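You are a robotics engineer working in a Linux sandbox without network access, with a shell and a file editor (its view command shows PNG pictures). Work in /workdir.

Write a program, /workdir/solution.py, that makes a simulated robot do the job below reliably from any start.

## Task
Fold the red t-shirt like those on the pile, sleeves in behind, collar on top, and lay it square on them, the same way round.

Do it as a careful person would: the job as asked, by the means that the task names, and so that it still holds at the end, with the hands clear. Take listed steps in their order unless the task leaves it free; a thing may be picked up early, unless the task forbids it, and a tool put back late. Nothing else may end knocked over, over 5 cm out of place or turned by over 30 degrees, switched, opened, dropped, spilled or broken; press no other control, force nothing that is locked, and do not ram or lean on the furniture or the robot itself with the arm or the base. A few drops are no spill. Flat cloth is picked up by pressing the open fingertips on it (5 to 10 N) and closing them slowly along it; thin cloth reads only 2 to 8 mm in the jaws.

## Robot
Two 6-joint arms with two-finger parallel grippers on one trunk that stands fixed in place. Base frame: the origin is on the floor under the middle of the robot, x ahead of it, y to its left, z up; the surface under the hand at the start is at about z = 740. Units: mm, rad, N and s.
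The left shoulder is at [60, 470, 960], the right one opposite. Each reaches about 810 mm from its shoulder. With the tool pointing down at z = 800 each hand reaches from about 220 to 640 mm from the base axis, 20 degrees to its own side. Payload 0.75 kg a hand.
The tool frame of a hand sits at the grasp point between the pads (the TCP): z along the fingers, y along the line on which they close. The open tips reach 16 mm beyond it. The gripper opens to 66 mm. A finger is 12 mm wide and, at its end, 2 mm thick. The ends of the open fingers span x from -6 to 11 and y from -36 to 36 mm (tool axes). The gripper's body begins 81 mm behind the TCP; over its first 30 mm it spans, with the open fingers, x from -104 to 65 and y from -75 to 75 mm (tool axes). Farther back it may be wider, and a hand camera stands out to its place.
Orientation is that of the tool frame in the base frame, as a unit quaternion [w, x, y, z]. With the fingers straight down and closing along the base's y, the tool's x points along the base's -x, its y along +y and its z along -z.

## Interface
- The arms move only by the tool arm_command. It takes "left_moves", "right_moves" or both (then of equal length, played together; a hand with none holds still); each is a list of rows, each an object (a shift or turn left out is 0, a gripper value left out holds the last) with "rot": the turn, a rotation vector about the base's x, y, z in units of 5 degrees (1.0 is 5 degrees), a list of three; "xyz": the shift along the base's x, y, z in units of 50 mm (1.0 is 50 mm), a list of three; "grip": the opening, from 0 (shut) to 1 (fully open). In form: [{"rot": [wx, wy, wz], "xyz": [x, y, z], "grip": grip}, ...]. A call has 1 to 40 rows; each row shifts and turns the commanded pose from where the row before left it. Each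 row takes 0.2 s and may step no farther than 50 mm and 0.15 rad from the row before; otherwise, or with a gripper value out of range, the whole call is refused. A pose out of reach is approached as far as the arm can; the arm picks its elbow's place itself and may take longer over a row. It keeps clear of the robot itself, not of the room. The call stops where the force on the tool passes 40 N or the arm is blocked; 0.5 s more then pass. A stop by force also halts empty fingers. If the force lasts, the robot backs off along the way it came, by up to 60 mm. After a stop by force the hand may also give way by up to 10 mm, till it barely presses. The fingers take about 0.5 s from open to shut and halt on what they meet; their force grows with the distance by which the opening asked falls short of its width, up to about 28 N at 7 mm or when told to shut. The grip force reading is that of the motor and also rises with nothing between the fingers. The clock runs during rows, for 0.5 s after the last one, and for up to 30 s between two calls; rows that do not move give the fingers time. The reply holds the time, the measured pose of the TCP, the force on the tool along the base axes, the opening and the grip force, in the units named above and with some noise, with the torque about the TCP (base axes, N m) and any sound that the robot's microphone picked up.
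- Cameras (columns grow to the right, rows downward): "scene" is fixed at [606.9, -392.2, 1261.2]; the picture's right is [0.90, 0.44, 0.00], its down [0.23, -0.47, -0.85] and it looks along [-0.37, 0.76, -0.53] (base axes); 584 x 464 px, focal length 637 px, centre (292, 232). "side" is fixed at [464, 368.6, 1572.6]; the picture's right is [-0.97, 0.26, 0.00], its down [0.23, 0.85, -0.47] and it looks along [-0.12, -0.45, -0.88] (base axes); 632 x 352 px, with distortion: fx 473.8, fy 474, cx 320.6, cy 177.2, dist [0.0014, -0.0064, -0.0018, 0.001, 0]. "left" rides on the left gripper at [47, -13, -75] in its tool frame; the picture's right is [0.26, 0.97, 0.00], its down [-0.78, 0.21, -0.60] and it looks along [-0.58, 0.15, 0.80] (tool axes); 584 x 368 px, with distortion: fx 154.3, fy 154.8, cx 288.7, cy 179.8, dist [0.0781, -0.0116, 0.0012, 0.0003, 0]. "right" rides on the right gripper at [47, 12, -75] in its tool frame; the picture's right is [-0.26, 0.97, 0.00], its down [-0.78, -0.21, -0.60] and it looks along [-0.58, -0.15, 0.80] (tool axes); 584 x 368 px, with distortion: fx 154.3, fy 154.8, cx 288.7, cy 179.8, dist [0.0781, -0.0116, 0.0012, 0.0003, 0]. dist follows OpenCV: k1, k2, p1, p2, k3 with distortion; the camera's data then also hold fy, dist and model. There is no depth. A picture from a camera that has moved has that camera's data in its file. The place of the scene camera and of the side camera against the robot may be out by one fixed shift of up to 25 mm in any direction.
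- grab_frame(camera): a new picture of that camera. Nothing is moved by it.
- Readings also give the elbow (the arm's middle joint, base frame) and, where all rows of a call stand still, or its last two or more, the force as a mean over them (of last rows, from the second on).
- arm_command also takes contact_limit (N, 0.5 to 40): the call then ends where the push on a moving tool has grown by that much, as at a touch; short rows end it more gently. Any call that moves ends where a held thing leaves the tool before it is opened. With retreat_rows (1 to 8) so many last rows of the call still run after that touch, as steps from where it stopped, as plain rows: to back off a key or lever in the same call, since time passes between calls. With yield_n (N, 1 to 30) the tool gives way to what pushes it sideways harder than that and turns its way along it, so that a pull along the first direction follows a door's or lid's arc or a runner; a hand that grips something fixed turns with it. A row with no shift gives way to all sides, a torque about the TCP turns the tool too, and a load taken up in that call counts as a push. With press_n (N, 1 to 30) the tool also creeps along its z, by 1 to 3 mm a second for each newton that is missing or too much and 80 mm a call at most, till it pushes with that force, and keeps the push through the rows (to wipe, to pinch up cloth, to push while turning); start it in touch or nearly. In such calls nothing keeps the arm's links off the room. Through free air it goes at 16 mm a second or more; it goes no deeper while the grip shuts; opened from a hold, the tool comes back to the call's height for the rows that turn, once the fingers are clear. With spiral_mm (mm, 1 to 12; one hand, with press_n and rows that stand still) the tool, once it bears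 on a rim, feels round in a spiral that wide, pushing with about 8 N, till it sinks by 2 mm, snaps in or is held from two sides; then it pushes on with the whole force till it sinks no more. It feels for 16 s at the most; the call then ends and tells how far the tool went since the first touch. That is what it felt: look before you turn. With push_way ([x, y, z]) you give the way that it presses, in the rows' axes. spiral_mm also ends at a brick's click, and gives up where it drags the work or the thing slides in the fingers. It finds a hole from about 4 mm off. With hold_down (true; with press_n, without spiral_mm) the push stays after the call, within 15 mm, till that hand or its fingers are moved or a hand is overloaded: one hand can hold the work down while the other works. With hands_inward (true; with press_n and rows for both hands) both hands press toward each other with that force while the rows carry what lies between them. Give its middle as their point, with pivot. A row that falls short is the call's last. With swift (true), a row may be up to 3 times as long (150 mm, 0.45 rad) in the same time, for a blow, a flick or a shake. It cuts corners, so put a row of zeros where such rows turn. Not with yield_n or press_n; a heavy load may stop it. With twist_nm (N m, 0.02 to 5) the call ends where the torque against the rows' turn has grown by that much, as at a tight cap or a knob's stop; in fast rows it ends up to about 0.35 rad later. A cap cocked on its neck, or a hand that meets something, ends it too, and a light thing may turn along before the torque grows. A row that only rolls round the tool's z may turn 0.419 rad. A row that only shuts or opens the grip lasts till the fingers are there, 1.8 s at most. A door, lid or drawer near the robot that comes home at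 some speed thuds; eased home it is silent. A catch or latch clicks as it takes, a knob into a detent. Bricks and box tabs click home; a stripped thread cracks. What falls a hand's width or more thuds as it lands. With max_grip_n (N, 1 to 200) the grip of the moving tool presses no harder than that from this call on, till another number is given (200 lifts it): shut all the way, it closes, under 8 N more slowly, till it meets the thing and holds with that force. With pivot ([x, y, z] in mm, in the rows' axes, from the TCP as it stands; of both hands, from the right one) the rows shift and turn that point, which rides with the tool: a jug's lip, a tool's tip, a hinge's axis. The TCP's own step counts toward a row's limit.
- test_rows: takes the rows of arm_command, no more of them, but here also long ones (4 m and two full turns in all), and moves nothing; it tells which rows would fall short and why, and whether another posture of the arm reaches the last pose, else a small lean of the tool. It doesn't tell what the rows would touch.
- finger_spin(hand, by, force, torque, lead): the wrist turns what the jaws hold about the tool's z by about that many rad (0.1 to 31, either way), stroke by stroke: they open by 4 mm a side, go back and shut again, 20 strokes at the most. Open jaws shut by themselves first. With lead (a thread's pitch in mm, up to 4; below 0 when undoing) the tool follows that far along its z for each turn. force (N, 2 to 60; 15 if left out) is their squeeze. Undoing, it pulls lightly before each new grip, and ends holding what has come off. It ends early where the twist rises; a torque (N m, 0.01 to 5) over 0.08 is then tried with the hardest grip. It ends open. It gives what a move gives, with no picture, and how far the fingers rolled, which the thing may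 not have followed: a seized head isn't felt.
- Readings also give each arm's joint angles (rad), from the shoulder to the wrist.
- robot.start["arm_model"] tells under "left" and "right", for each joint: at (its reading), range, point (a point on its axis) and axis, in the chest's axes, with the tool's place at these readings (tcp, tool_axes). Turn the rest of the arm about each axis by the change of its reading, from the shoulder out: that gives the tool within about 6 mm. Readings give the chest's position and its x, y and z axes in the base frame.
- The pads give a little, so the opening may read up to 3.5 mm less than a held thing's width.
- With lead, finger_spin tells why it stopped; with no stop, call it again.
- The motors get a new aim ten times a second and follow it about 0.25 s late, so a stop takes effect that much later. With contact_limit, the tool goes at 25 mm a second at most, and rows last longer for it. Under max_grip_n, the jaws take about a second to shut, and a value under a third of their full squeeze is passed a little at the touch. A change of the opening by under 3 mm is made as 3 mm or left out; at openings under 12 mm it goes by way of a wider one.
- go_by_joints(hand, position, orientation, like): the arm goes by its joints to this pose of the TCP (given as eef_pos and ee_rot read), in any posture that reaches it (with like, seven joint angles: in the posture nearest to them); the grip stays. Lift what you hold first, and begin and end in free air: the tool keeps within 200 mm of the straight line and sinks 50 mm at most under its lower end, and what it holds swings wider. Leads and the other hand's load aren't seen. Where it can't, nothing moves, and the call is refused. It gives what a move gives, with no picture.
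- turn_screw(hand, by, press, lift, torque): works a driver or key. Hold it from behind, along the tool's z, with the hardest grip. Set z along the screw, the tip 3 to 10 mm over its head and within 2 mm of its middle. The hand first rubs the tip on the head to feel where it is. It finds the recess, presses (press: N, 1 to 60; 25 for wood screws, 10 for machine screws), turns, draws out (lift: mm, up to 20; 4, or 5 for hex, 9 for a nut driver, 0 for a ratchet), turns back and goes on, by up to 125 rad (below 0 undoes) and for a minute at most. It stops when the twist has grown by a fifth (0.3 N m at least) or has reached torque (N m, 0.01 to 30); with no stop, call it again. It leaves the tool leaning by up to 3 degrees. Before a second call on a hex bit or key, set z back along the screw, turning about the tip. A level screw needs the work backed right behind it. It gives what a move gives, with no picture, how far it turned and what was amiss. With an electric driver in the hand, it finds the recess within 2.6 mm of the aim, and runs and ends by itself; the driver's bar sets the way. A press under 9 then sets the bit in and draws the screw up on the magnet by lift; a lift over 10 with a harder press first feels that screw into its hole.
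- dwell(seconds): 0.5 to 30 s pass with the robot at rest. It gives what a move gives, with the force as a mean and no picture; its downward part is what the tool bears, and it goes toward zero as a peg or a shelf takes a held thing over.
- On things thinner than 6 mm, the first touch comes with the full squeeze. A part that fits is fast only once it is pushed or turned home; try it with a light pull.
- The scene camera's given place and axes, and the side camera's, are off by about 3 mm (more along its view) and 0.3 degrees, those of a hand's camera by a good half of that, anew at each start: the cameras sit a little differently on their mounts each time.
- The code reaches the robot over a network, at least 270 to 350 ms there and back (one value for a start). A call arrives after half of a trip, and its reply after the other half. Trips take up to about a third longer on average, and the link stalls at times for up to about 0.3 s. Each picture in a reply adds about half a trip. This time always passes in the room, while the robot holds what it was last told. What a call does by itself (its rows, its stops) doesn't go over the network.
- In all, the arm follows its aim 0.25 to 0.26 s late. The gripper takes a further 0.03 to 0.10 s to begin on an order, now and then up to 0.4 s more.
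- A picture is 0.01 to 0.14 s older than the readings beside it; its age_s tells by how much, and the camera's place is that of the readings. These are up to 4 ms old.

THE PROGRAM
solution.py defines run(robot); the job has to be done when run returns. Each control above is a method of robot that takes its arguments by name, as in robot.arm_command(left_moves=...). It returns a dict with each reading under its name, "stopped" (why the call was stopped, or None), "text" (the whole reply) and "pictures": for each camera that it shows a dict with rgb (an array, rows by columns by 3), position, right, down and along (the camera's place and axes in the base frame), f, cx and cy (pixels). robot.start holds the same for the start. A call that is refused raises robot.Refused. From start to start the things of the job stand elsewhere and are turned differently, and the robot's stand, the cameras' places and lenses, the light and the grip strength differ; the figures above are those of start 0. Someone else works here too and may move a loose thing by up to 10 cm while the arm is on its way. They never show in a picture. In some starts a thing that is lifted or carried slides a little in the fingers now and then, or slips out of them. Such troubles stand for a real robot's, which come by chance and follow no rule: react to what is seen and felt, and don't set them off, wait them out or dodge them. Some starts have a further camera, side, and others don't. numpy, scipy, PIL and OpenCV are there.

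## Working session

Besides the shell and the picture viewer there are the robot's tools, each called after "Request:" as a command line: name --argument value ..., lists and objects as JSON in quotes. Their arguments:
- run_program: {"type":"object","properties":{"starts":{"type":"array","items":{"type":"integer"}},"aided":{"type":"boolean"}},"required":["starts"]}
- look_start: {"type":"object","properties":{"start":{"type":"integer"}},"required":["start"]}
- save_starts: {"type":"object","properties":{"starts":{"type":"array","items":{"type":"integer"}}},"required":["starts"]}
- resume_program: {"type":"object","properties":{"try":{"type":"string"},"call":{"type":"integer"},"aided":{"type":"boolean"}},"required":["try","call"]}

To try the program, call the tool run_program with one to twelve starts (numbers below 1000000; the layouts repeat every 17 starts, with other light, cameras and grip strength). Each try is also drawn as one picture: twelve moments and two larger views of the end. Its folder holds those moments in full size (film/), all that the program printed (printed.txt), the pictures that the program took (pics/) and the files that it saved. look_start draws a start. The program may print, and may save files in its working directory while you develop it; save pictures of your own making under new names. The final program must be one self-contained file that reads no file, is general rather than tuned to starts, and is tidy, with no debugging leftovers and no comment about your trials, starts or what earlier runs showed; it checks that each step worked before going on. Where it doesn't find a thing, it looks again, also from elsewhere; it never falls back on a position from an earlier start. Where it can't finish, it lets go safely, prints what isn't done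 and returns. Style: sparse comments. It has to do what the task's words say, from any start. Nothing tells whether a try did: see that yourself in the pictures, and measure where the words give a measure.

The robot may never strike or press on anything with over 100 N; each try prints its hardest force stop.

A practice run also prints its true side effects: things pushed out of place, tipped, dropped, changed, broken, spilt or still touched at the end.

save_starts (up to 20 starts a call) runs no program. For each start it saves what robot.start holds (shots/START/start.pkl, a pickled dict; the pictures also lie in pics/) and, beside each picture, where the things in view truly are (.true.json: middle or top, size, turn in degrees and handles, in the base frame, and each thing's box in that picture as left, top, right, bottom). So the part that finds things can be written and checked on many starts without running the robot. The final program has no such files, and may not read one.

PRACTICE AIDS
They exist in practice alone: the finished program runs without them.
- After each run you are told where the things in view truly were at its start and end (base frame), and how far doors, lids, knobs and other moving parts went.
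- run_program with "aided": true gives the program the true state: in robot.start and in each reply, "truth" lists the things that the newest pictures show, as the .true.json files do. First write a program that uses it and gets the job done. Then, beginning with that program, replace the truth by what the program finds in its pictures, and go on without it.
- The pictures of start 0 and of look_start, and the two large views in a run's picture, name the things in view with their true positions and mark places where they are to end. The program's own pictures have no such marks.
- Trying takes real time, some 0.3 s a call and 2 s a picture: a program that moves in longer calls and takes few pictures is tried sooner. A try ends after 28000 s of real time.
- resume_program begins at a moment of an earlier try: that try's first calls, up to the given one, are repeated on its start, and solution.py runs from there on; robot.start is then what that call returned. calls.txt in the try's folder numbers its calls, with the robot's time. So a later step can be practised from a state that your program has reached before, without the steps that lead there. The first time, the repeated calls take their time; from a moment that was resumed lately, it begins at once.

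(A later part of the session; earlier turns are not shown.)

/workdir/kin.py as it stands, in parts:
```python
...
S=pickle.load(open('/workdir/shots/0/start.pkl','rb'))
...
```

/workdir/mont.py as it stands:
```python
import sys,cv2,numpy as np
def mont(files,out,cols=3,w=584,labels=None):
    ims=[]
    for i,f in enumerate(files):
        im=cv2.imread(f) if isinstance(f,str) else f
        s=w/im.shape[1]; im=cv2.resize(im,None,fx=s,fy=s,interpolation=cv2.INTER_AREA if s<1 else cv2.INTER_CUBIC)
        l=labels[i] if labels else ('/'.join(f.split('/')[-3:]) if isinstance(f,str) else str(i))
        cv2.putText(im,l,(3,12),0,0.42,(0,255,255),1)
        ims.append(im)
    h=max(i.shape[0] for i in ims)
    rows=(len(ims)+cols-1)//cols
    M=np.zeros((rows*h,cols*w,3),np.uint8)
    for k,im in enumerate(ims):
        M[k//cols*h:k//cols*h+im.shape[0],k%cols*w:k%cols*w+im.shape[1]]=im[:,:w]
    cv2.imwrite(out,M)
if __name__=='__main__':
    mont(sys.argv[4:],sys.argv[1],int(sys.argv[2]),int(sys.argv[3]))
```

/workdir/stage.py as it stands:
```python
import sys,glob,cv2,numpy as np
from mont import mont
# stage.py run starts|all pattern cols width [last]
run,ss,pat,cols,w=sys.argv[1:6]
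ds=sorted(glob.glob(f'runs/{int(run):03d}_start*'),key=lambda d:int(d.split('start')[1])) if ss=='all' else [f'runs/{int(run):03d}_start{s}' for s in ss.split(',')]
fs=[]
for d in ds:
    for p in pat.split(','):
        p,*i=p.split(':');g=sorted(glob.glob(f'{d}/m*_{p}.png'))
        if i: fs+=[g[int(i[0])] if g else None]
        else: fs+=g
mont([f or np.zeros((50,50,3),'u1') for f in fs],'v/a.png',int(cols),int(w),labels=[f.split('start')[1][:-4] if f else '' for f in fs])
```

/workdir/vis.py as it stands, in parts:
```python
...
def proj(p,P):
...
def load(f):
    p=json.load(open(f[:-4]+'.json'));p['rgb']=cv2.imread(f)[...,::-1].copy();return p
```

View /workdir/v/a.png

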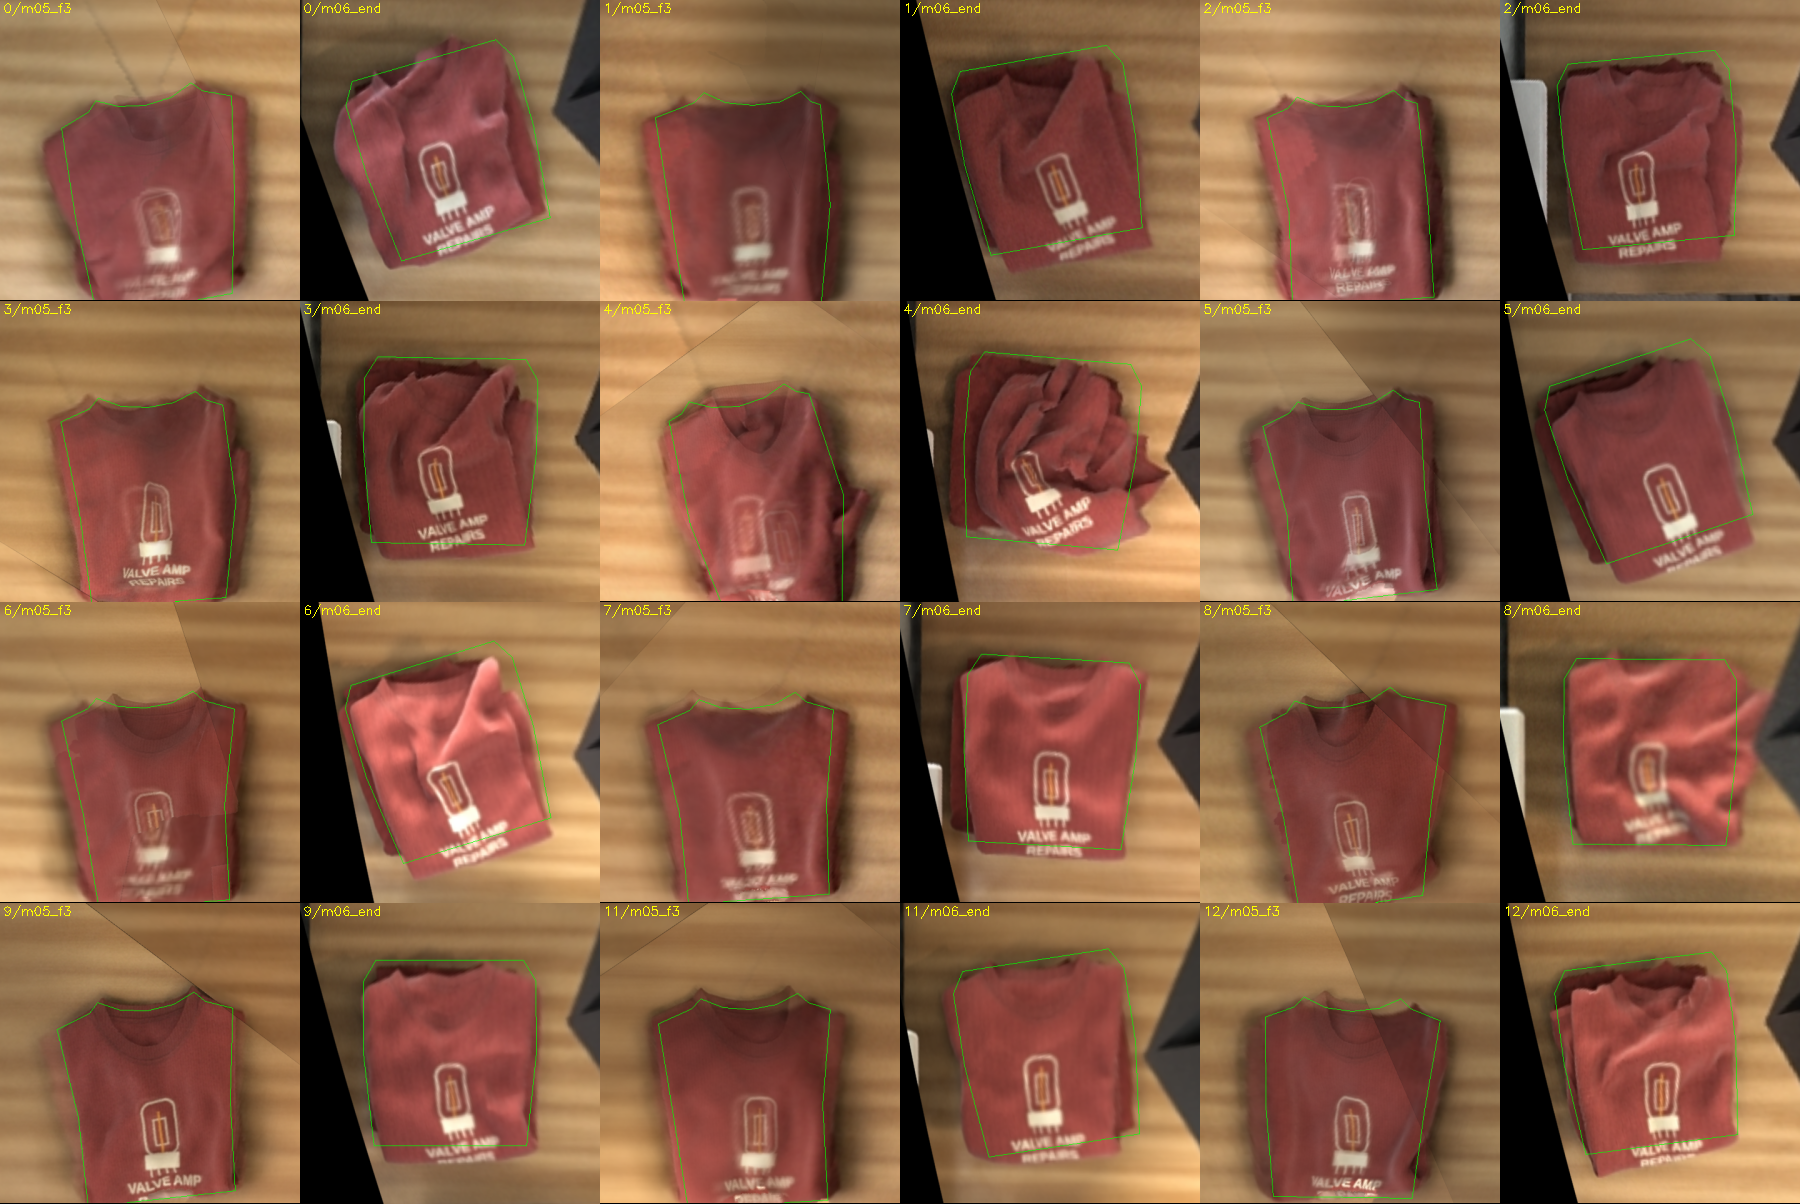

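```bash
cd /workdir && python3 stage.py 17 all f1:-1,f2:0,f2:-1 9 215
```

```text
(no output)
```

View /workdir/v/a.png

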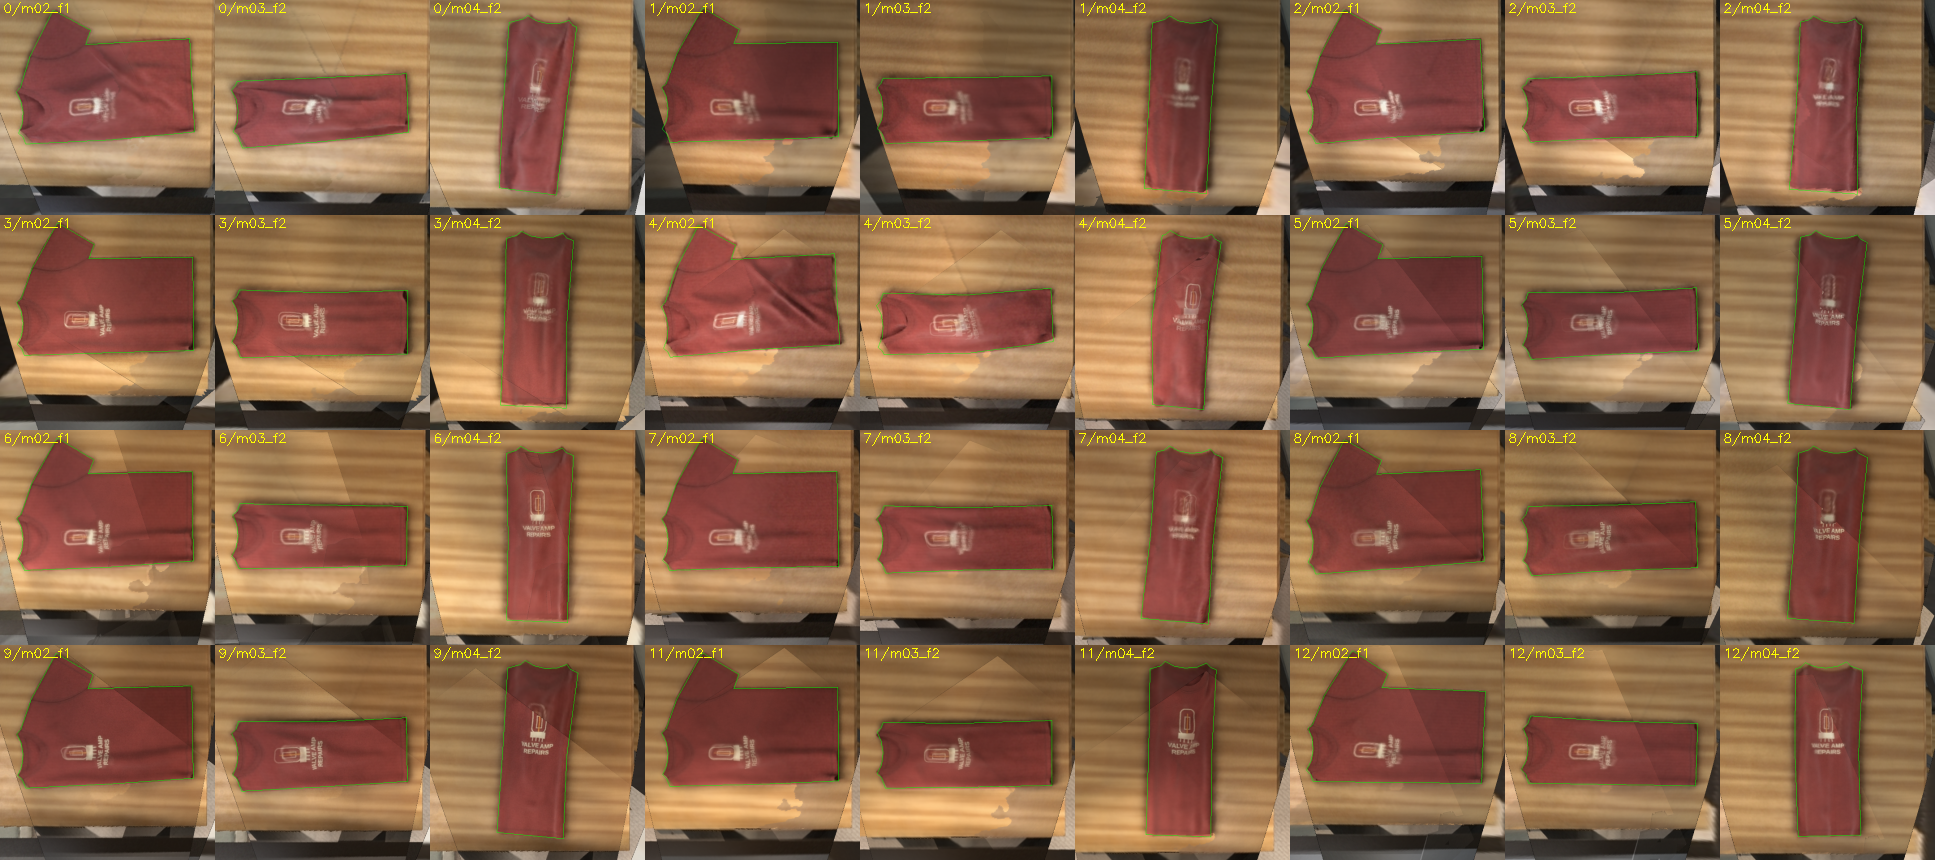

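```bash
cd /workdir && python3 mont.py v/a.png 5 380 runs/017_start0/m0[0-4]*.png runs/017_start4/m0[0-4]*.png runs/016_start4/m0[0-4]*.png; grep -E "slide|pinch|fold_side|SHIRT" runs/017_start4/log.txt | cut -c1-210 | head -24;  grep -E "slide" runs/017_start{0,7,8,1}/log.txt | cut -c1-210
```

```text
SHIRT survey 0 [497.  128.9   9.6   0.  100.  100.  100.  100.  100.  100. ] [0.99, 0.99, 0.75]  table [ 185.9  878.8 -194.9  749.3   -0.7]
  slide        t=17.6 real=39  | l [611.6 247.6 759.5] e[ 3.2 -1.6  7.5] Fz 10.5 w 52.6 0.0 | r [339.6  40.6 757.3] e[ 0.1 -0.6  5.3] Fz 6.6 w 53.3 0.3
  slide        t=21.2 real=141  | l [344.2 200.4 758.5] e[5.8 0.8 6.5] Fz 7.8 w 52.6 0.1 | r [507.1 -84.1 759.6] e[-6.6  7.6  7.6] Fz 8.6 w 53.3 0.5
  slide        t=23.1 real=181  | l [335.8 203.  833.4] e[-2.6  3.4 -8.6] Fz -3.4 w 52.9 0.1 | r [506.5 -93.  814.4] e[ -7.2  -1.3 -27.6] Fz -3.1 w 52.9 0.2
SHIRT look 0 [450.3  86.   91.    0.  100.  100.  100.  100.  100.  100. ] [0.99, 0.98, 0.0]  table [ 185.9  878.8 -194.9  749.3   -0.7]
  pinch        t=34.2 real=214  | l [354.8 289.7 758.7] e[ 3.  -2.6  6.7] Fz 23.3 w 44.6 0.2 | r [ 370.9 -130.4  759.2] e[2.8 3.  7.2] Fz 9.0 w 45.7 0.0
  pinch        t=43.2 real=509  | l [352.6 291.8 758.9] e[ 0.8 -0.5  9.3] Fz 9.3 w 5.4 3.8 | r [ 370.  -129.2  758.1] e[1.9 4.2 8.5] Fz 7.7 w 2.2 33.1
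  fold_side    t=45.8 real=595  | l [495.5 301.4 938.1] e[-6.  -0.7 -7.9] Fz -2.2 w 3.2 32.9 | r [ 515.5 -130.7  936.8] e[-2.7  1.  -9.2] Fz -2.6 w 2.2 32.6
  fold_side    t=48.6 real=688  | l [325.9 299.6 772.7] e[ -5.7   4.  -11.3] Fz -3.2 w 3.2 33.2 | r [ 343.9 -142.8  767.8] e[ -4.4  -4.6 -16.2] Fz -1.7 w 2.2 32.9
SHIRT look 1 [398.7  87.3  93.2   0.7  74.8  76.2  84.3 100.  100.  100. ] [0.99, 0.96, 0.0]  table [ 185.9  878.8 -194.9  749.3   -0.7]
  pinch        t=62.6 real=769  | l [481.2 299.6 759.3] e[ 3.1 -0.4  7.3] Fz 11.9 w 45.0 0.0 | r [ 497.3 -122.5  761.5] e[1.8 3.2 9.5] Fz 6.6 w 45.7 0.2
  pinch        t=72.0 real=995  | l [480.7 298.8 758.8] e[ 2.6 -1.2  9.2] Fz 8.7 w 5.8 3.7 | r [ 496.9 -120.3  759.9] e[ 1.4  5.4 10.3] Fz 8.0 w 2.2 32.7
  fold_side    t=74.6 real=1047  | l [344.9 298.  933.2] e[  1.9  -0.4 -12.8] Fz -1.2 w 3.2 33.0 | r [ 361.9 -135.   926.5] e[  1.1   0.3 -19.5] Fz 0.1 w 2.2 32.5
  fold_side    t=77.3 real=1083  | l [472.4 304.4 777.1] e[-5.5  0.4 -6.9] Fz 0.4 w 3.2 33.0 | r [ 490.  -131.3  775.8] e[-5.7 -1.6 -8.2] Fz 0.6 w 2.2 32.5
SHIRT look 2 [401.1  93.1  92.5   2.6  63.7  85.6  79.4  85.7  76.7  92.6] [0.98, 0.96, 0.0]  table [ 185.9  878.8 -194.9  749.3   -0.7]
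  slide        t=93.4 real=1140  | l [399.4 209.5 765.1] e[ 3.6 -3.5 13.1] Fz 22.5 w 32.4 0.1 | r [409.5 -24.2 760.6] e[3.2 2.5 8.6] Fz 9.7 w 33.1 0.0
  slide        t=98.0 real=1238  | l [587.1  50.4 772.8] e[ 2.5  0.1 20.8] Fz 12.7 w 32.8 0.0 | r [355.2  70.7 761. ] e[9.8 1.  9. ] Fz 13.4 w 33.1 0.1
  slide        t=99.9 real=1283  | l [579.7  52.6 817.5] e[ -7.4   2.2 -45.3] Fz -2.4 w 33.1 0.0 | r [345.7  69.  816.6] e[ -9.5  -1.7 -34.4] Fz -0.5 w 33.1 0.1
SHIRT look 2 [461.9  69.2  -5.4   4.2  60.9  86.1  79.   82.2  72.7  86.5] [0.98, 0.97, 0.0]  table [ 185.9  878.8 -194.9  749.3   -0.7]
  pinch        t=115.8 real=1320  | l [464.8 103.6 759.3] e[-0.6 -2.2  7.3] Fz 7.6 w 57.6 0.1 | r [459.4  50.8 763.3] e[-0.1  6.7 11.3] Fz 9.9 w 57.6 0.0
  pinch        t=125.1 real=1548  | l [469.3 103.  758.4] e[ 3.9 -2.8  9.2] Fz 8.6 w 7.9 16.7 | r [466.6  49.7 762.4] e[ 7.1  5.6 13.2] Fz 8.9 w 6.8 12.9
SHIRT look 3 [282.8  24.3  11.  221.4  61.8  84.4  85.8  75.9 102.3  85. ] [0.98, 0.98, 2.25]  table [ 185.9  878.8 -194.9  749.3   -0.7]
runs/017_start0/log.txt:  slide        t=17.5 real=38  | l [616.5 264.9 758.8] e[4.1 2.1 6.8] Fz 5.8 w 53.1 1.0 | r [336.4  48.6 762.6] e[ 1.1  5.5 10.6] Fz 10.9 w 52.1 0.1
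runs/017_start0/log.txt:  slide        t=21.4 real=137  | l [338.1 210.2 758. ] e[10.2  1.1  6. ] Fz 9.1 w 52.1 0.1 | r [508.8 -81.4 761.6] e[-4.9 10.3  9.6] Fz 10.3 w 53.1 0.3
runs/017_start0/log.txt:  slide        t=23.3 real=171  | l [327.  213.2 832.9] e[-0.9  4.1 -9.1] Fz -3.0 w 52.8 0.1 | r [507.1 -90.6 814.4] e[ -6.6   1.1 -27.6] Fz -0.9 w 52.8 0.0
runs/017_start0/log.txt:  slide        t=92.7 real=1019  | l [418.7 200.2 761.9] e[ 3.9 -5.8  9.9] Fz 15.5 w 33.7 1.7 | r [426.1 -31.1 763.4] e[ 2.   2.8 11.4] Fz 16.7 w 32.7 0.0
runs/017_start0/log.txt:  slide        t=97.3 real=1120  | l [585.8  48.6 760. ] e[ 1.2 -1.8  8. ] Fz 7.2 w 33.0 0.2 | r [353.4  68.7 765.5] e[ 8.  -0.9 13.5] Fz 10.0 w 33.0 0.1
runs/017_start0/log.txt:  slide        t=99.3 real=1144  | l [580.6  50.8 810.6] e[ -5.2   2.2 -39.4] Fz -1.0 w 33.0 0.0 | r [342.5  65.1 815.7] e[-10.9  -3.6 -39.8] Fz -2.7 w 33.0 0.1
runs/017_start7/log.txt:  slide        t=17.6 real=37  | l [612.  251.2 758.9] e[ 2.2 -0.2  6.9] Fz 8.6 w 53.0 1.0 | r [341.7  45.3 759.5] e[1.  1.6 7.5] Fz 8.0 w 52.6 0.2
runs/017_start7/log.txt:  slide        t=21.4 real=143  | l [350.2 200.8 759.5] e[11.8  1.2  7.5] Fz 13.3 w 52.3 0.0 | r [510.9 -85.2 759.2] e[-2.8  6.5  7.2] Fz 9.3 w 52.3 0.1
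runs/017_start7/log.txt:  slide        t=23.2 real=181  | l [336.4 204.5 829.8] e[ -2.    4.9 -12.2] Fz -3.6 w 53.0 0.0 | r [508.  -92.8 812.4] e[ -5.7  -1.1 -29.6] Fz -2.4 w 52.6 0.2
runs/017_start7/log.txt:  slide        t=86.7 real=996  | l [419.9 187.7 762.8] e[ 4.6 -4.4 10.8] Fz 18.9 w 33.5 1.8 | r [421.7 -43.8 760.4] e[1.5 4.  8.4] Fz 9.7 w 33.1 0.1
runs/017_start7/log.txt:  slide        t=91.2 real=1086  | l [589.   50.8 764.5] e[ 4.4  0.3 12.5] Fz 7.5 w 32.4 0.2 | r [351.3  70.8 762.2] e[ 5.9  1.3 10.2] Fz 10.2 w 33.1 0.0
runs/017_start7/log.txt:  slide        t=93.0 real=1109  | l [581.4  52.2 812.2] e[ -7.6   1.4 -42.3] Fz -1.6 w 32.4 0.2 | r [343.4  67.9 814.3] e[ -7.9  -2.9 -37.9] Fz -2.3 w 33.1 0.0
runs/017_start8/log.txt:  slide        t=17.9 real=38  | l [607.7 250.4 758.6] e[ 1.5 -0.5  6.6] Fz 11.4 w 53.0 0.0 | r [338.6  42.6 757.8] e[-0.1  1.7  5.8] Fz 8.7 w 52.6 0.1
runs/017_start8/log.txt:  slide        t=21.5 real=139  | l [346.8 198.6 760.2] e[ 8.4 -1.1  8.2] Fz 12.0 w 52.6 0.1 | r [512.3 -85.2 758.2] e[-1.4  6.5  6.2] Fz 8.4 w 53.0 0.2
runs/017_start8/log.txt:  slide        t=23.4 real=177  | l [336.2 202.8 831.8] e[ -2.2   3.1 -10.2] Fz -3.2 w 53.0 0.1 | r [507.4 -92.7 811.1] e[ -6.3  -1.  -30.9] Fz -2.9 w 52.6 0.0
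runs/017_start8/log.txt:  slide        t=91.0 real=1077  | l [408.  193.7 762.9] e[ 3.  -2.2 10.9] Fz 16.7 w 33.1 0.9 | r [414.8 -41.2 760. ] e[2.7 2.8 8. ] Fz 8.0 w 33.1 0.0
runs/017_start8/log.txt:  slide        t=95.6 real=1169  | l [590.7  50.3 766.6] e[ 6.1 -0.1 14.6] Fz 9.9 w 32.8 0.1 | r [352.7  69.1 759.8] e[ 7.3 -0.5  7.8] Fz 10.5 w 33.1 0.1
runs/017_start8/log.txt:  slide        t=97.4 real=1205  | l [583.2  51.9 820. ] e[ -7.5   1.6 -36.6] Fz -2.9 w 33.1 0.0 | r [343.1  63.3 808.7] e[ -9.6  -5.8 -41.1] Fz -3.9 w 33.1 0.1
runs/017_start1/log.txt:  slide        t=20.7 real=40  | l [612.8 261.  757. ] e[ 1.1 -0.3  5. ] Fz 12.0 w 53.0 1.7 | r [334.4  42.7 758.7] e[0.4 0.3 6.7] Fz 8.5 w 52.8 0.5
runs/017_start1/log.txt:  slide        t=24.5 real=140  | l [334.9 208.2 757.2] e[ 7.  -0.9  5.2] Fz 8.5 w 53.0 1.8 | r [511.1 -84.1 758.2] e[-2.6  7.6  6.2] Fz 6.4 w 52.6 0.0
runs/017_start1/log.txt:  slide        t=26.3 real=188  | l [325.  214.2 831.9] e[ -2.9   5.1 -10.1] Fz -3.5 w 52.8 0.0 | r [510.3 -90.  816.5] e[ -3.4   1.7 -25.5] Fz -1.7 w 52.8 0.1
runs/017_start1/log.txt:  slide        t=101.0 real=1181  | l [418.1 200.  759.5] e[ 4.6 -2.2  7.5] Fz 14.8 w 33.2 1.4 | r [418.3 -35.3 759.4] e[3.  2.5 7.4] Fz 8.9 w 33.0 0.0
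runs/017_start1/log.txt:  slide        t=105.5 real=1313  | l [587.4  51.7 760.5] e[2.8 1.2 8.5] Fz 8.5 w 33.0 0.1 | r [353.3  70.  760.6] e[7.9 0.5 8.6] Fz 13.4 w 33.2 0.2
runs/017_start1/log.txt:  slide        t=107.4 real=1343  | l [580.5  54.7 809.3] e[ -6.9   3.  -41.2] Fz -2.8 w 33.0 0.1 | r [344.8  66.2 814.3] e[ -8.5  -3.8 -36.3] Fz -3.1 w 33.0 0.1
```

View /workdir/v/a.png

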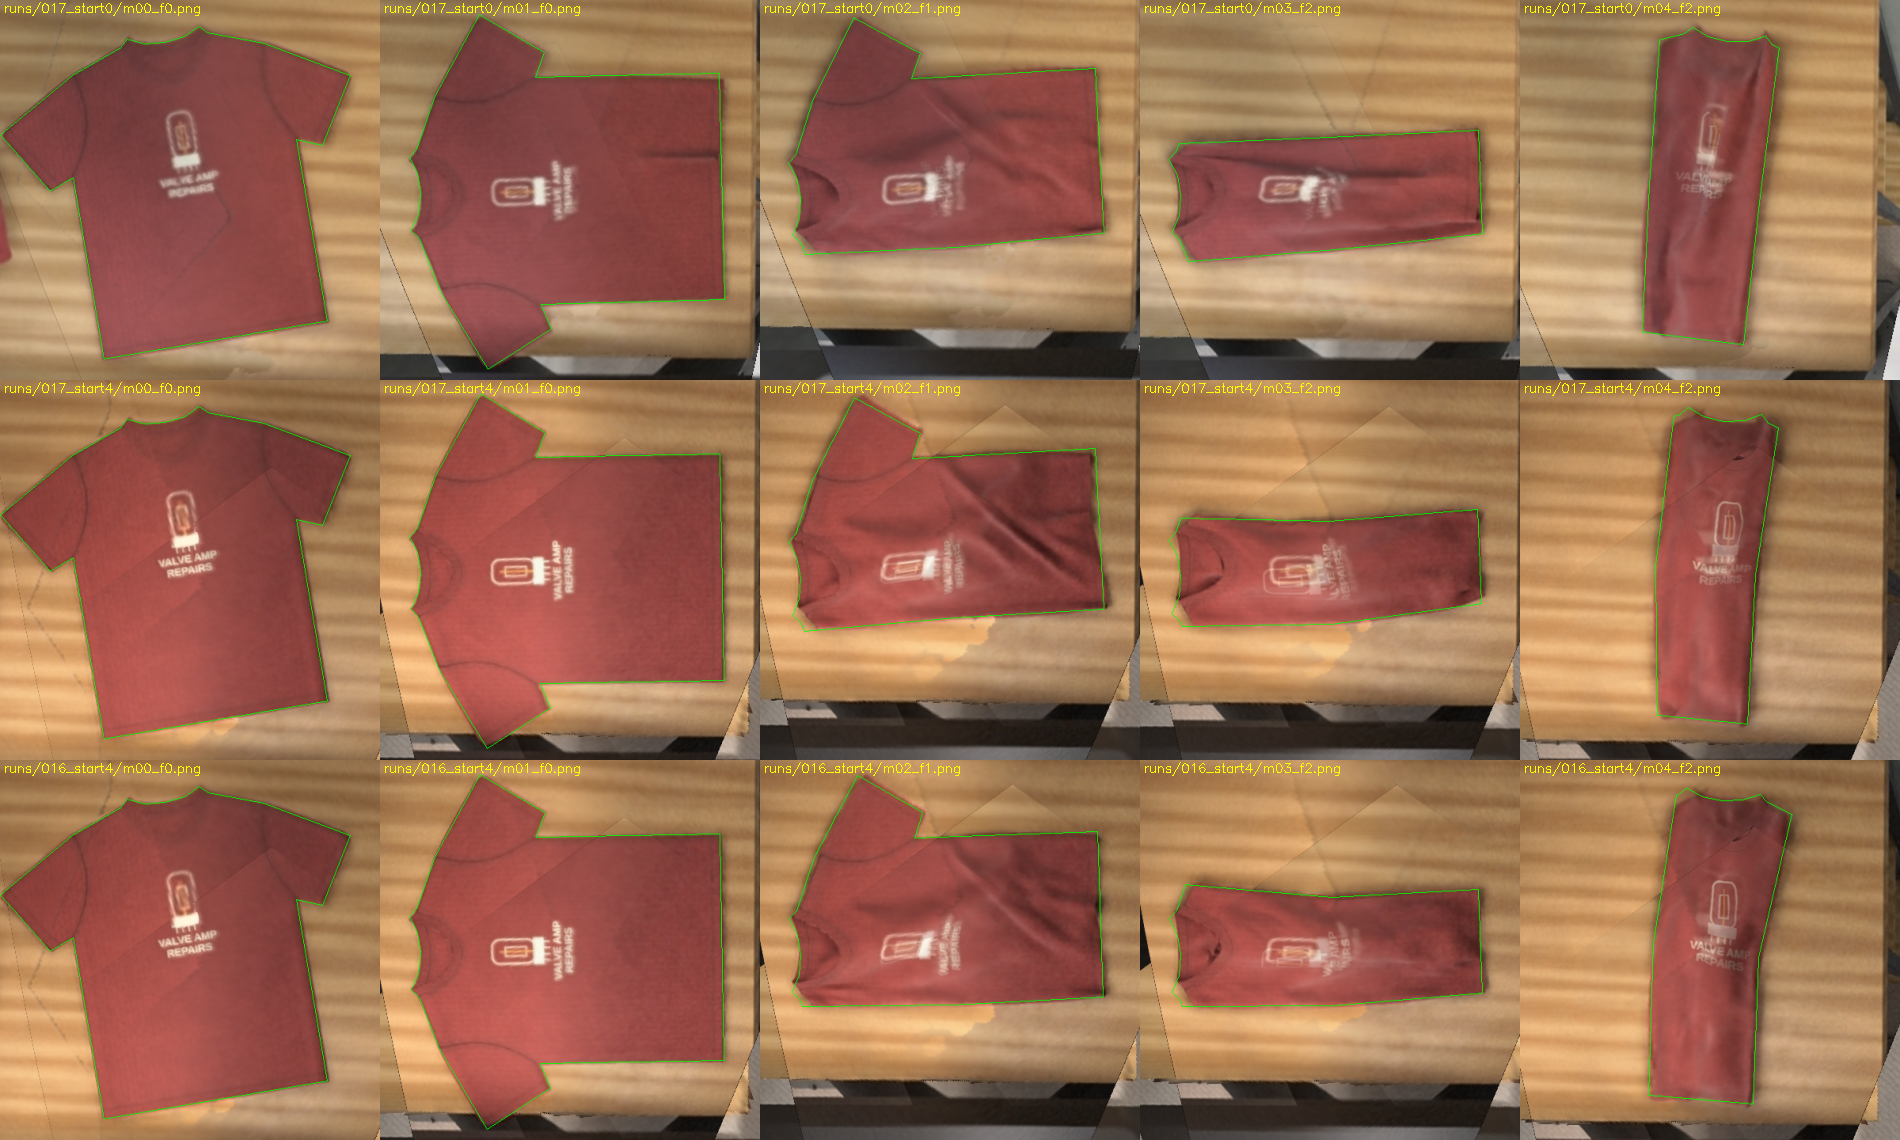

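```bash
cd /workdir && sed -n 1,22p kin.py | cut -c1-250; cat vis.py | cut -c1-220 | head -50; cat p_shape.py; grep -h "SHIRT look 1" runs/017*/log.txt | cut -c1-90
```

```text
import numpy as np,pickle
from scipy.spatial.transform import Rotation as Rot
S=pickle.load(open('/workdir/shots/0/start.pkl','rb'))
def fk(h,q,M=S['arm_model']):
    m=M[h];R=np.eye(3);t=np.zeros(3);J=[];pts=[]
    for i in range(7):
        a=np.array(m['axis'][i]);p=np.array(m['point'][i])+[0,0,960]
        J.append((R@a,R@p+t))
        if i==2: continue
        Ri=Rot.from_rotvec(a/np.linalg.norm(a)*(q[i]-m['at'][i])).as_matrix()
        t=t+R@(p-Ri@p);R=R@Ri
    P=R@(np.array(m['tcp'])+[0,0,960])+t
    return P,Rot.from_matrix(R@np.array(m['tool_axes']).T),J
def ik(h,P,R,q):
    q=np.array(q,float);rg=np.array(S['arm_model'][h]['range'])
    for it in range(60):
        p,r,J=fk(h,q);e=np.r_[P-p,200*(R*r.inv()).as_rotvec()]
        if np.linalg.norm(e)<.05:break
        A=np.array([np.r_[np.cross(a,p-o),200*a] for a,o in J]).T
        d=A.T@np.linalg.solve(A@A.T+100*np.eye(6),e);d*=min(1,.3/max(1e-9,np.abs(d).max()))
        q=np.clip(q+d,rg[:,0],rg[:,1])
    return q,np.linalg.norm(e)
import cv2,numpy as np,json,pickle
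def proj(p,P):
    P=np.asarray(P,float); d=P-np.asarray(p['position'])
    x=d@np.asarray(p['right']);y=d@np.asarray(p['down']);z=d@np.asarray(p['along'])
    ok=z>1; z=np.where(ok,z,1); x=x/z;y=y/z
    if 'dist' in p:
        k1,k2,p1,p2,k3=p['dist']; r2=x*x+y*y; ok&=r2<5.5
        s=1+k1*r2+k2*r2**2+k3*r2**3
        x,y=x*s+2*p1*x*y+p2*(r2+2*x*x),y*s+p1*(r2+2*y*y)+2*p2*x*y
    u=p['f']*x+p['cx'];v=p.get('fy',p['f'])*y+p['cy']
    return np.where(ok,u,-1e4),np.where(ok,v,-1e4)
def top(p,z=742,x0=100,x1=900,y0=-300,y1=850,s=1.0,grid=True):
    xs=np.arange(x1,x0,-s);ys=np.arange(y1,y0,-s)
    X,Y=np.meshgrid(xs,ys,indexing='ij')
    u,v=proj(p,np.stack([X,Y,np.full_like(X,z)],-1))
    im=cv2.remap(np.ascontiguousarray(p['rgb'][...,::-1]),u.astype('f4'),v.astype('f4'),cv2.INTER_CUBIC)
    if grid:
        g=im.copy()
        for x in range(int(np.ceil(x0/100))*100,int(x1),100):
            r=int((x1-x)/s);cv2.line(g,(0,r),(im.shape[1],r),(255,255,0),1);cv2.putText(im,str(x),(2,r-2),0,.4,(255,255,0));cv2.putText(g,str(x),(2,r-2),0,.4,(255,255,0))
        for y in range(int(np.ceil(y0/100))*100,int(y1),100):
            c=int((y1-y)/s);cv2.line(g,(c,0),(c,im.shape[0]),(255,255,0),1);cv2.putText(im,str(y),(c+2,im.shape[0]-4),0,.4,(255,255,0));cv2.putText(g,str(y),(c+2,im.shape[0]-4),0,.4,(255,255,0))
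        im=cv2.addWeighted(im,.7,g,.3,0)
    return im
def load(f):
    p=json.load(open(f[:-4]+'.json'));p['rgb']=cv2.imread(f)[...,::-1].copy();return p
# Half of the flat shirt's outline: along from the hem, and across from the centre line.
HALF = np.array([(0, 179), (290, 179), (275, 218), (376, 280), (449, 153), (480, 70), (492, 58), (480, 32),
                 (476, 0)], float)
MIDDLE = 240.
FOLDED = (230., 205.)
PILE_TOP = TABLE + 42
FLAT = (TABLE + 3,)


def shirt_outline(shape, folds):
    """shape: pose of the middle, where the near end lies, and three half widths of each folded side."""
    sides = []
    for widths, folded in ((shape[4:7], folds > 0), (shape[7:10], folds > 1)):
        side = HALF
        if folded:
            shoulder = np.interp(widths[2], HALF[5:2:-1, 1], HALF[5:2:-1, 0])
            side = np.vstack([np.c_[np.linspace(shape[3], shoulder, 3), widths], HALF[5:]])
        sides.append(side - (MIDDLE, 0))
    return to_base(np.vstack([sides[1] * (1, -1), sides[0][-2::-1]]), shape)


def pile_outline(shape):
    """shape: pose, length, width."""
    a, b = shape[3] / 2, shape[4] / 2
    half = np.array([(-a, b - 12), (0, b), (a - 25, b), (a, b - 15)])
    return to_base(np.vstack([half * (1, -1), half[::-1]]), shape)


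def table_outline(t):
    """t: near, far, right and left edge, and the turn."""
    return to_base([(t[0], t[2]), (t[1], t[2]), (t[1], t[3]), (t[0], t[3])], np.array([0, 0, t[4]]))


class Chart:
    """The views merged from above: cloth counts 1, bare table -1, what is unseen 0."""
    CELL = 5.

    def __init__(self, views, table, z):
        self.corner = table_outline(table).min(0) - 40
        x, y = (np.arange(a, b + 40, self.CELL) for a, b in zip(self.corner, table_outline(table).max(0)))
        self.points = np.dstack(np.meshgrid(x, y, indexing='ij'))
        cloth = sum(v.sample(v.cloth, self.points, z) for v in views)
        bare = sum(v.sample(v.bare, self.points, z) for v in views)
        self.value = ((cloth - bare) / np.maximum(cloth + bare, 1)).astype('f4')
        self.ink = sum(v.sample(v.ink, self.points, z) for v in views) / np.maximum(cloth, 1)

    def fill(self, polygon, size, corner):
        mask = np.zeros(size, 'u1')
        cv2.fillPoly(mask, [np.round((polygon - corner)[:, ::-1] / self.CELL * 8).astype('i4')], 1, shift=3)
        return mask

    def mask(self, polygon):
        return self.fill(polygon, self.value.shape, self.corner)

    def clear(self, polygon):
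        self.value[cv2.dilate(self.mask(polygon), disc(7)) > 0] *= 0

    def search(self, outline, shape, turns, radius):
        """The shape, shifted and turned to where it matches best."""
        best, found = -np.inf, shape
        far = np.linalg.norm(self.points - shape[:2], axis=2) > radius
        for turn in turns:
            polygon = outline(np.r_[0, 0, shape[2] + turn, shape[3:]])
            n = int(np.abs(polygon).max() / self.CELL) + 7
            inside = self.fill(polygon, (2 * n + 1, 2 * n + 1), -n * self.CELL)
            score = cv2.filter2D(self.value, -1, 2. * inside - cv2.dilate(inside, disc(11)),
                                 borderType=cv2.BORDER_CONSTANT)
            score[far] = -np.inf
            k = np.unravel_index(score.argmax(), score.shape)
            if score[k] > best:
                best, found = score[k], np.r_[self.points[k], shape[2] + turn, shape[3:]]
        return found

    def check(self, polygon):
        """The share of the polygon that was seen, the share of that which is cloth, and cloth around it (cm2)."""
        mask = self.mask(polygon)
        inside = self.value[mask > 0]
        seen = np.abs(inside) > .3
        around = cv2.dilate(mask, disc(31)) > cv2.dilate(mask, disc(7))
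        return (seen.mean(), (inside > .3).sum() / max(seen.sum(), 1),
                (self.value[around] > .6).sum() * self.CELL ** 2 / 100)


SHIRT look 1 [403.5  83.6  93.3   0.8  81.3  90.6  88.9 100.  100.  100. ] [0.99, 0.98, 0.
SHIRT look 1 [400.6  80.6  90.6   1.4  84.3  90.7  93.7 100.  100.  100. ] [0.98, 0.99, 0.
SHIRT look 1 [401.6  83.6  90.7   0.8  82.7  88.9  91.1 100.  100.  100. ] [0.98, 0.98, 0.
SHIRT look 1 [394.3  85.1  88.    2.5  76.8  83.8  88.9 100.  100.  100. ] [0.98, 0.97, 0.
SHIRT look 1 [388.9  77.7  92.8   0.6  78.8  81.9  89.6 100.  100.  100. ] [0.99, 0.99, 0.
SHIRT look 1 [387.8  82.4  90.6   0.6  80.9  84.1  89.6 100.  100.  100. ] [0.99, 0.98, 0.
SHIRT look 1 [398.7  87.3  93.2   0.7  74.8  76.2  84.3 100.  100.  100. ] [0.99, 0.96, 0.
SHIRT look 1 [397.7  80.   91.4   1.   80.8  86.4  93.3 100.  100.  100. ] [0.99, 0.99, 0.
SHIRT look 1 [390.2  76.4  91.    2.4  69.9  82.9  87.6 100.  100.  100. ] [0.99, 0.97, 0.
SHIRT look 1 [401.1  75.   91.3   1.2  86.4  84.8  86.5 100.  100.  100. ] [0.98, 0.98, 0.
SHIRT look 1 [395.6  74.4  92.6   1.7  77.4  85.8  90.8 100.  100.  100. ] [0.99, 0.97, 0.
SHIRT look 1 [394.5  77.6  91.5   2.1  77.8  88.7  93.5 100.  100.  100. ] [0.99, 0.99, 0.
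```

```bash
cd /workdir && cat p_eyes.py
```

```text
class Eyes:
    """Corrects each picture's pose by the table's edges, and fits outlines to the cloth."""

    def __init__(self):
        self.mounts = {}
        self.table = None
        self.pile = None

    def adjust(self, views, things, widths, first=False):
        """things: name -> (shape, spread, outline, heights). Returns the fitted shapes."""
        values, priors, terms = {'table': self.table}, {}, []
        if first:
            priors['table'] = self.table, [200, 200, 200, 200, 5]
        for name, (shape, spread, _, _) in things.items():
            values[name], priors[name] = shape, (shape, spread)
        for i, view in enumerate(views):
            on_hand = view.camera in HANDS
            mount = values[view.camera] = self.mounts.setdefault(view.camera, np.zeros(6))
            if first:
                priors[view.camera] = 0, np.repeat([3.5, 2.5] if on_hand else [.25, 12], 3)
            values[i], priors[i] = view.slip - mount, (0, np.repeat([.7, 2] if on_hand else [.03, .3], 3))
            top = table_outline(self.table)
            rim = view.rim[view.miss(view.rim, top, [TABLE - 20]) > view.miss(view.rim, top, [TABLE])]
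            terms.append((lambda m, s, t, v=view, r=rim: v.miss(r, table_outline(t), [TABLE], m + s),
                          [view.camera, i, 'table']))
            for name, (shape, _, outline, heights) in things.items():
                rays = view.edge[np.abs(view.miss(view.edge, outline(shape), heights)) < 45 * view.scale(view.edge)]
                terms.append((lambda m, s, x, v=view, r=rays, o=outline, h=heights: v.miss(r, o(x), h, m + s),
                              [view.camera, i, name]))
        solve(values, priors, terms, widths)
        self.table = values['table']
        for i, view in enumerate(views):
            self.mounts[view.camera] = values[view.camera]
            view.slip = values[view.camera] + values[i]
        return [values[name] for name in things]

    def calibrate(self, views):
        rim = np.vstack([v.land(v.rim, TABLE) for v in views])
        if len(rim) < 60:
            return False
        self.table = np.r_[np.percentile(rim, [6, 94], axis=0).T.ravel(), 0]
        self.adjust(views, {}, [40, 30, 20, 15, 10], first=True)
        self.adjust(views, {}, [10, 6, 4, 3, 2], first=True)
        return True

    def register(self, views):
        for view in views:
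            view.slip = self.mounts.get(view.camera, np.zeros(6))
        self.adjust(views, {}, [8, 4, 2])

    def find_shirt(self, views, guess, folds, turn=30, radius=160, first=False):
        """The fitted shape, and Chart.check of it."""
        heights = FLAT if folds == 0 else (TABLE + 4, TABLE + (9 if folds < 3 else 26))
        outline = lambda shape: shirt_outline(shape, folds)
        chart = Chart(views, self.table, np.mean(heights))
        if self.pile is not None:
            chart.clear(pile_outline(self.pile))
        shape = chart.search(outline, guess, np.arange(-turn, turn + 1, 5), radius)
        spread = [50, 50, 10, 25 if folds == 3 else 3 if folds else .01] + [20] * 6
        shape, = self.adjust(views, {'shirt': (shape, spread, outline, heights)}, [16, 12, 8, 6, 4, 3, 3], first)
        return shape, chart.check(outline(shape))

    def find_pile(self, views, shirt):
        """The pile's shape, headed to its collar, and Chart.check of it. `shirt` is a polygon to leave out."""
        chart = Chart(views, self.table, PILE_TOP - 15)
        chart.clear(shirt)
        shape = np.r_[0, 0, 0, FOLDED]
        shape = chart.search(pile_outline, shape, np.arange(-90, 90, 6), np.inf)
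        # The print runs lengthwise and lies away from the collar.
        chart.ink = Chart(views, self.table, PILE_TOP).ink * chart.mask(pile_outline(shape))
        if chart.ink.sum() < 10:
            return shape, (0, 0, 0)
        offset = to_own(np.average(chart.points.reshape(-1, 2), 0, chart.ink.ravel()), shape)
        shape[2] = wrap(shape[2] + 90 * np.round(heading(-offset) / 90))
        shape, = self.adjust(views, {'pile': (shape, [50, 50, 10, 8, 8], pile_outline, (TABLE + 10, PILE_TOP - 10))},
                             [8, 5, 4, 3, 2, 2])
        return shape, chart.check(pile_outline(shape))

    def overhang(self, views):
        """By how much cloth passes the pile's far, left, near and right side. None if a side is out of sight."""
        points = np.vstack([to_own(v.land(v.edge, PILE_TOP + 10), self.pile) for v in views if v.camera in HANDS])
        half = self.pile[3:5] / 2
        over = []
        for axis, sign in ((0, 1), (1, 1), (0, -1), (1, -1)):
            out = sign * points[:, axis] - half[axis]
            out = out[(out > -40) & (out < 260) & (np.abs(points[:, 1 - axis]) < half[1 - axis] - 30)]
            if len(out) < 4:
                return None
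            over.append(np.median(out))
        return np.array(over)

    def stray(self, views):
        """The area of cloth on the table that is well away from the pile (cm2)."""
        chart = Chart(views, self.table, TABLE + 20)
        chart.clear(pile_outline(self.pile + np.r_[0, 0, 0, 160, 160]))
        return (chart.value > .6).sum() * chart.CELL ** 2 / 100
```

```bash
cd /workdir && cat > plate.py <<'E'
from vis import *
from mont import mont
ims=[]
for f in ['runs/017_start11/pics/000_side.png','runs/017_start9/pics/000_scene.png','runs/017_start6/pics/000_scene.png','runs/017_start7/pics/000_side.png','runs/017_start0/pics/000_scene.png','runs/017_start5/pics/000_side.png']:
    p=load(f);im=cv2.resize(p['rgb'][...,::-1].copy(),None,fx=1.5,fy=1.5)
    for (x,z),c in (((180,833),(0,255,0)),((150,833),(0,255,255)),((185,740),(255,0,0))):
        for y in range(-600,601,25):
            u,v=proj(p,[x,y,z]);cv2.circle(im,(int(u*1.5),int(v*1.5)),2,c,-1)
    ims.append(im)
mont(ims,'v/a.png',3,640)
E
python3 plate.py; python3 -c "
import kin,numpy as np
m=kin.S['arm_model']['left'];print(np.round(m['range'],2).tolist());print(np.round(m['point']).tolist())"
```

```text
[[-3.05, 3.05], [-1.82, 1.22], [0.0, 0.0], [0.03, 3.11], [-3.05, 3.05], [-1.83, 2.2], [-3.05, 3.05]]
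[[60.0, 470.0, -48.0], [60.0, 470.0, 0.0], [60.0, 470.0, 0.0], [164.0, 442.0, 286.0], [358.0, 390.0, 287.0], [454.0, 364.0, 287.0], [453.0, 365.0, 182.0]]
```

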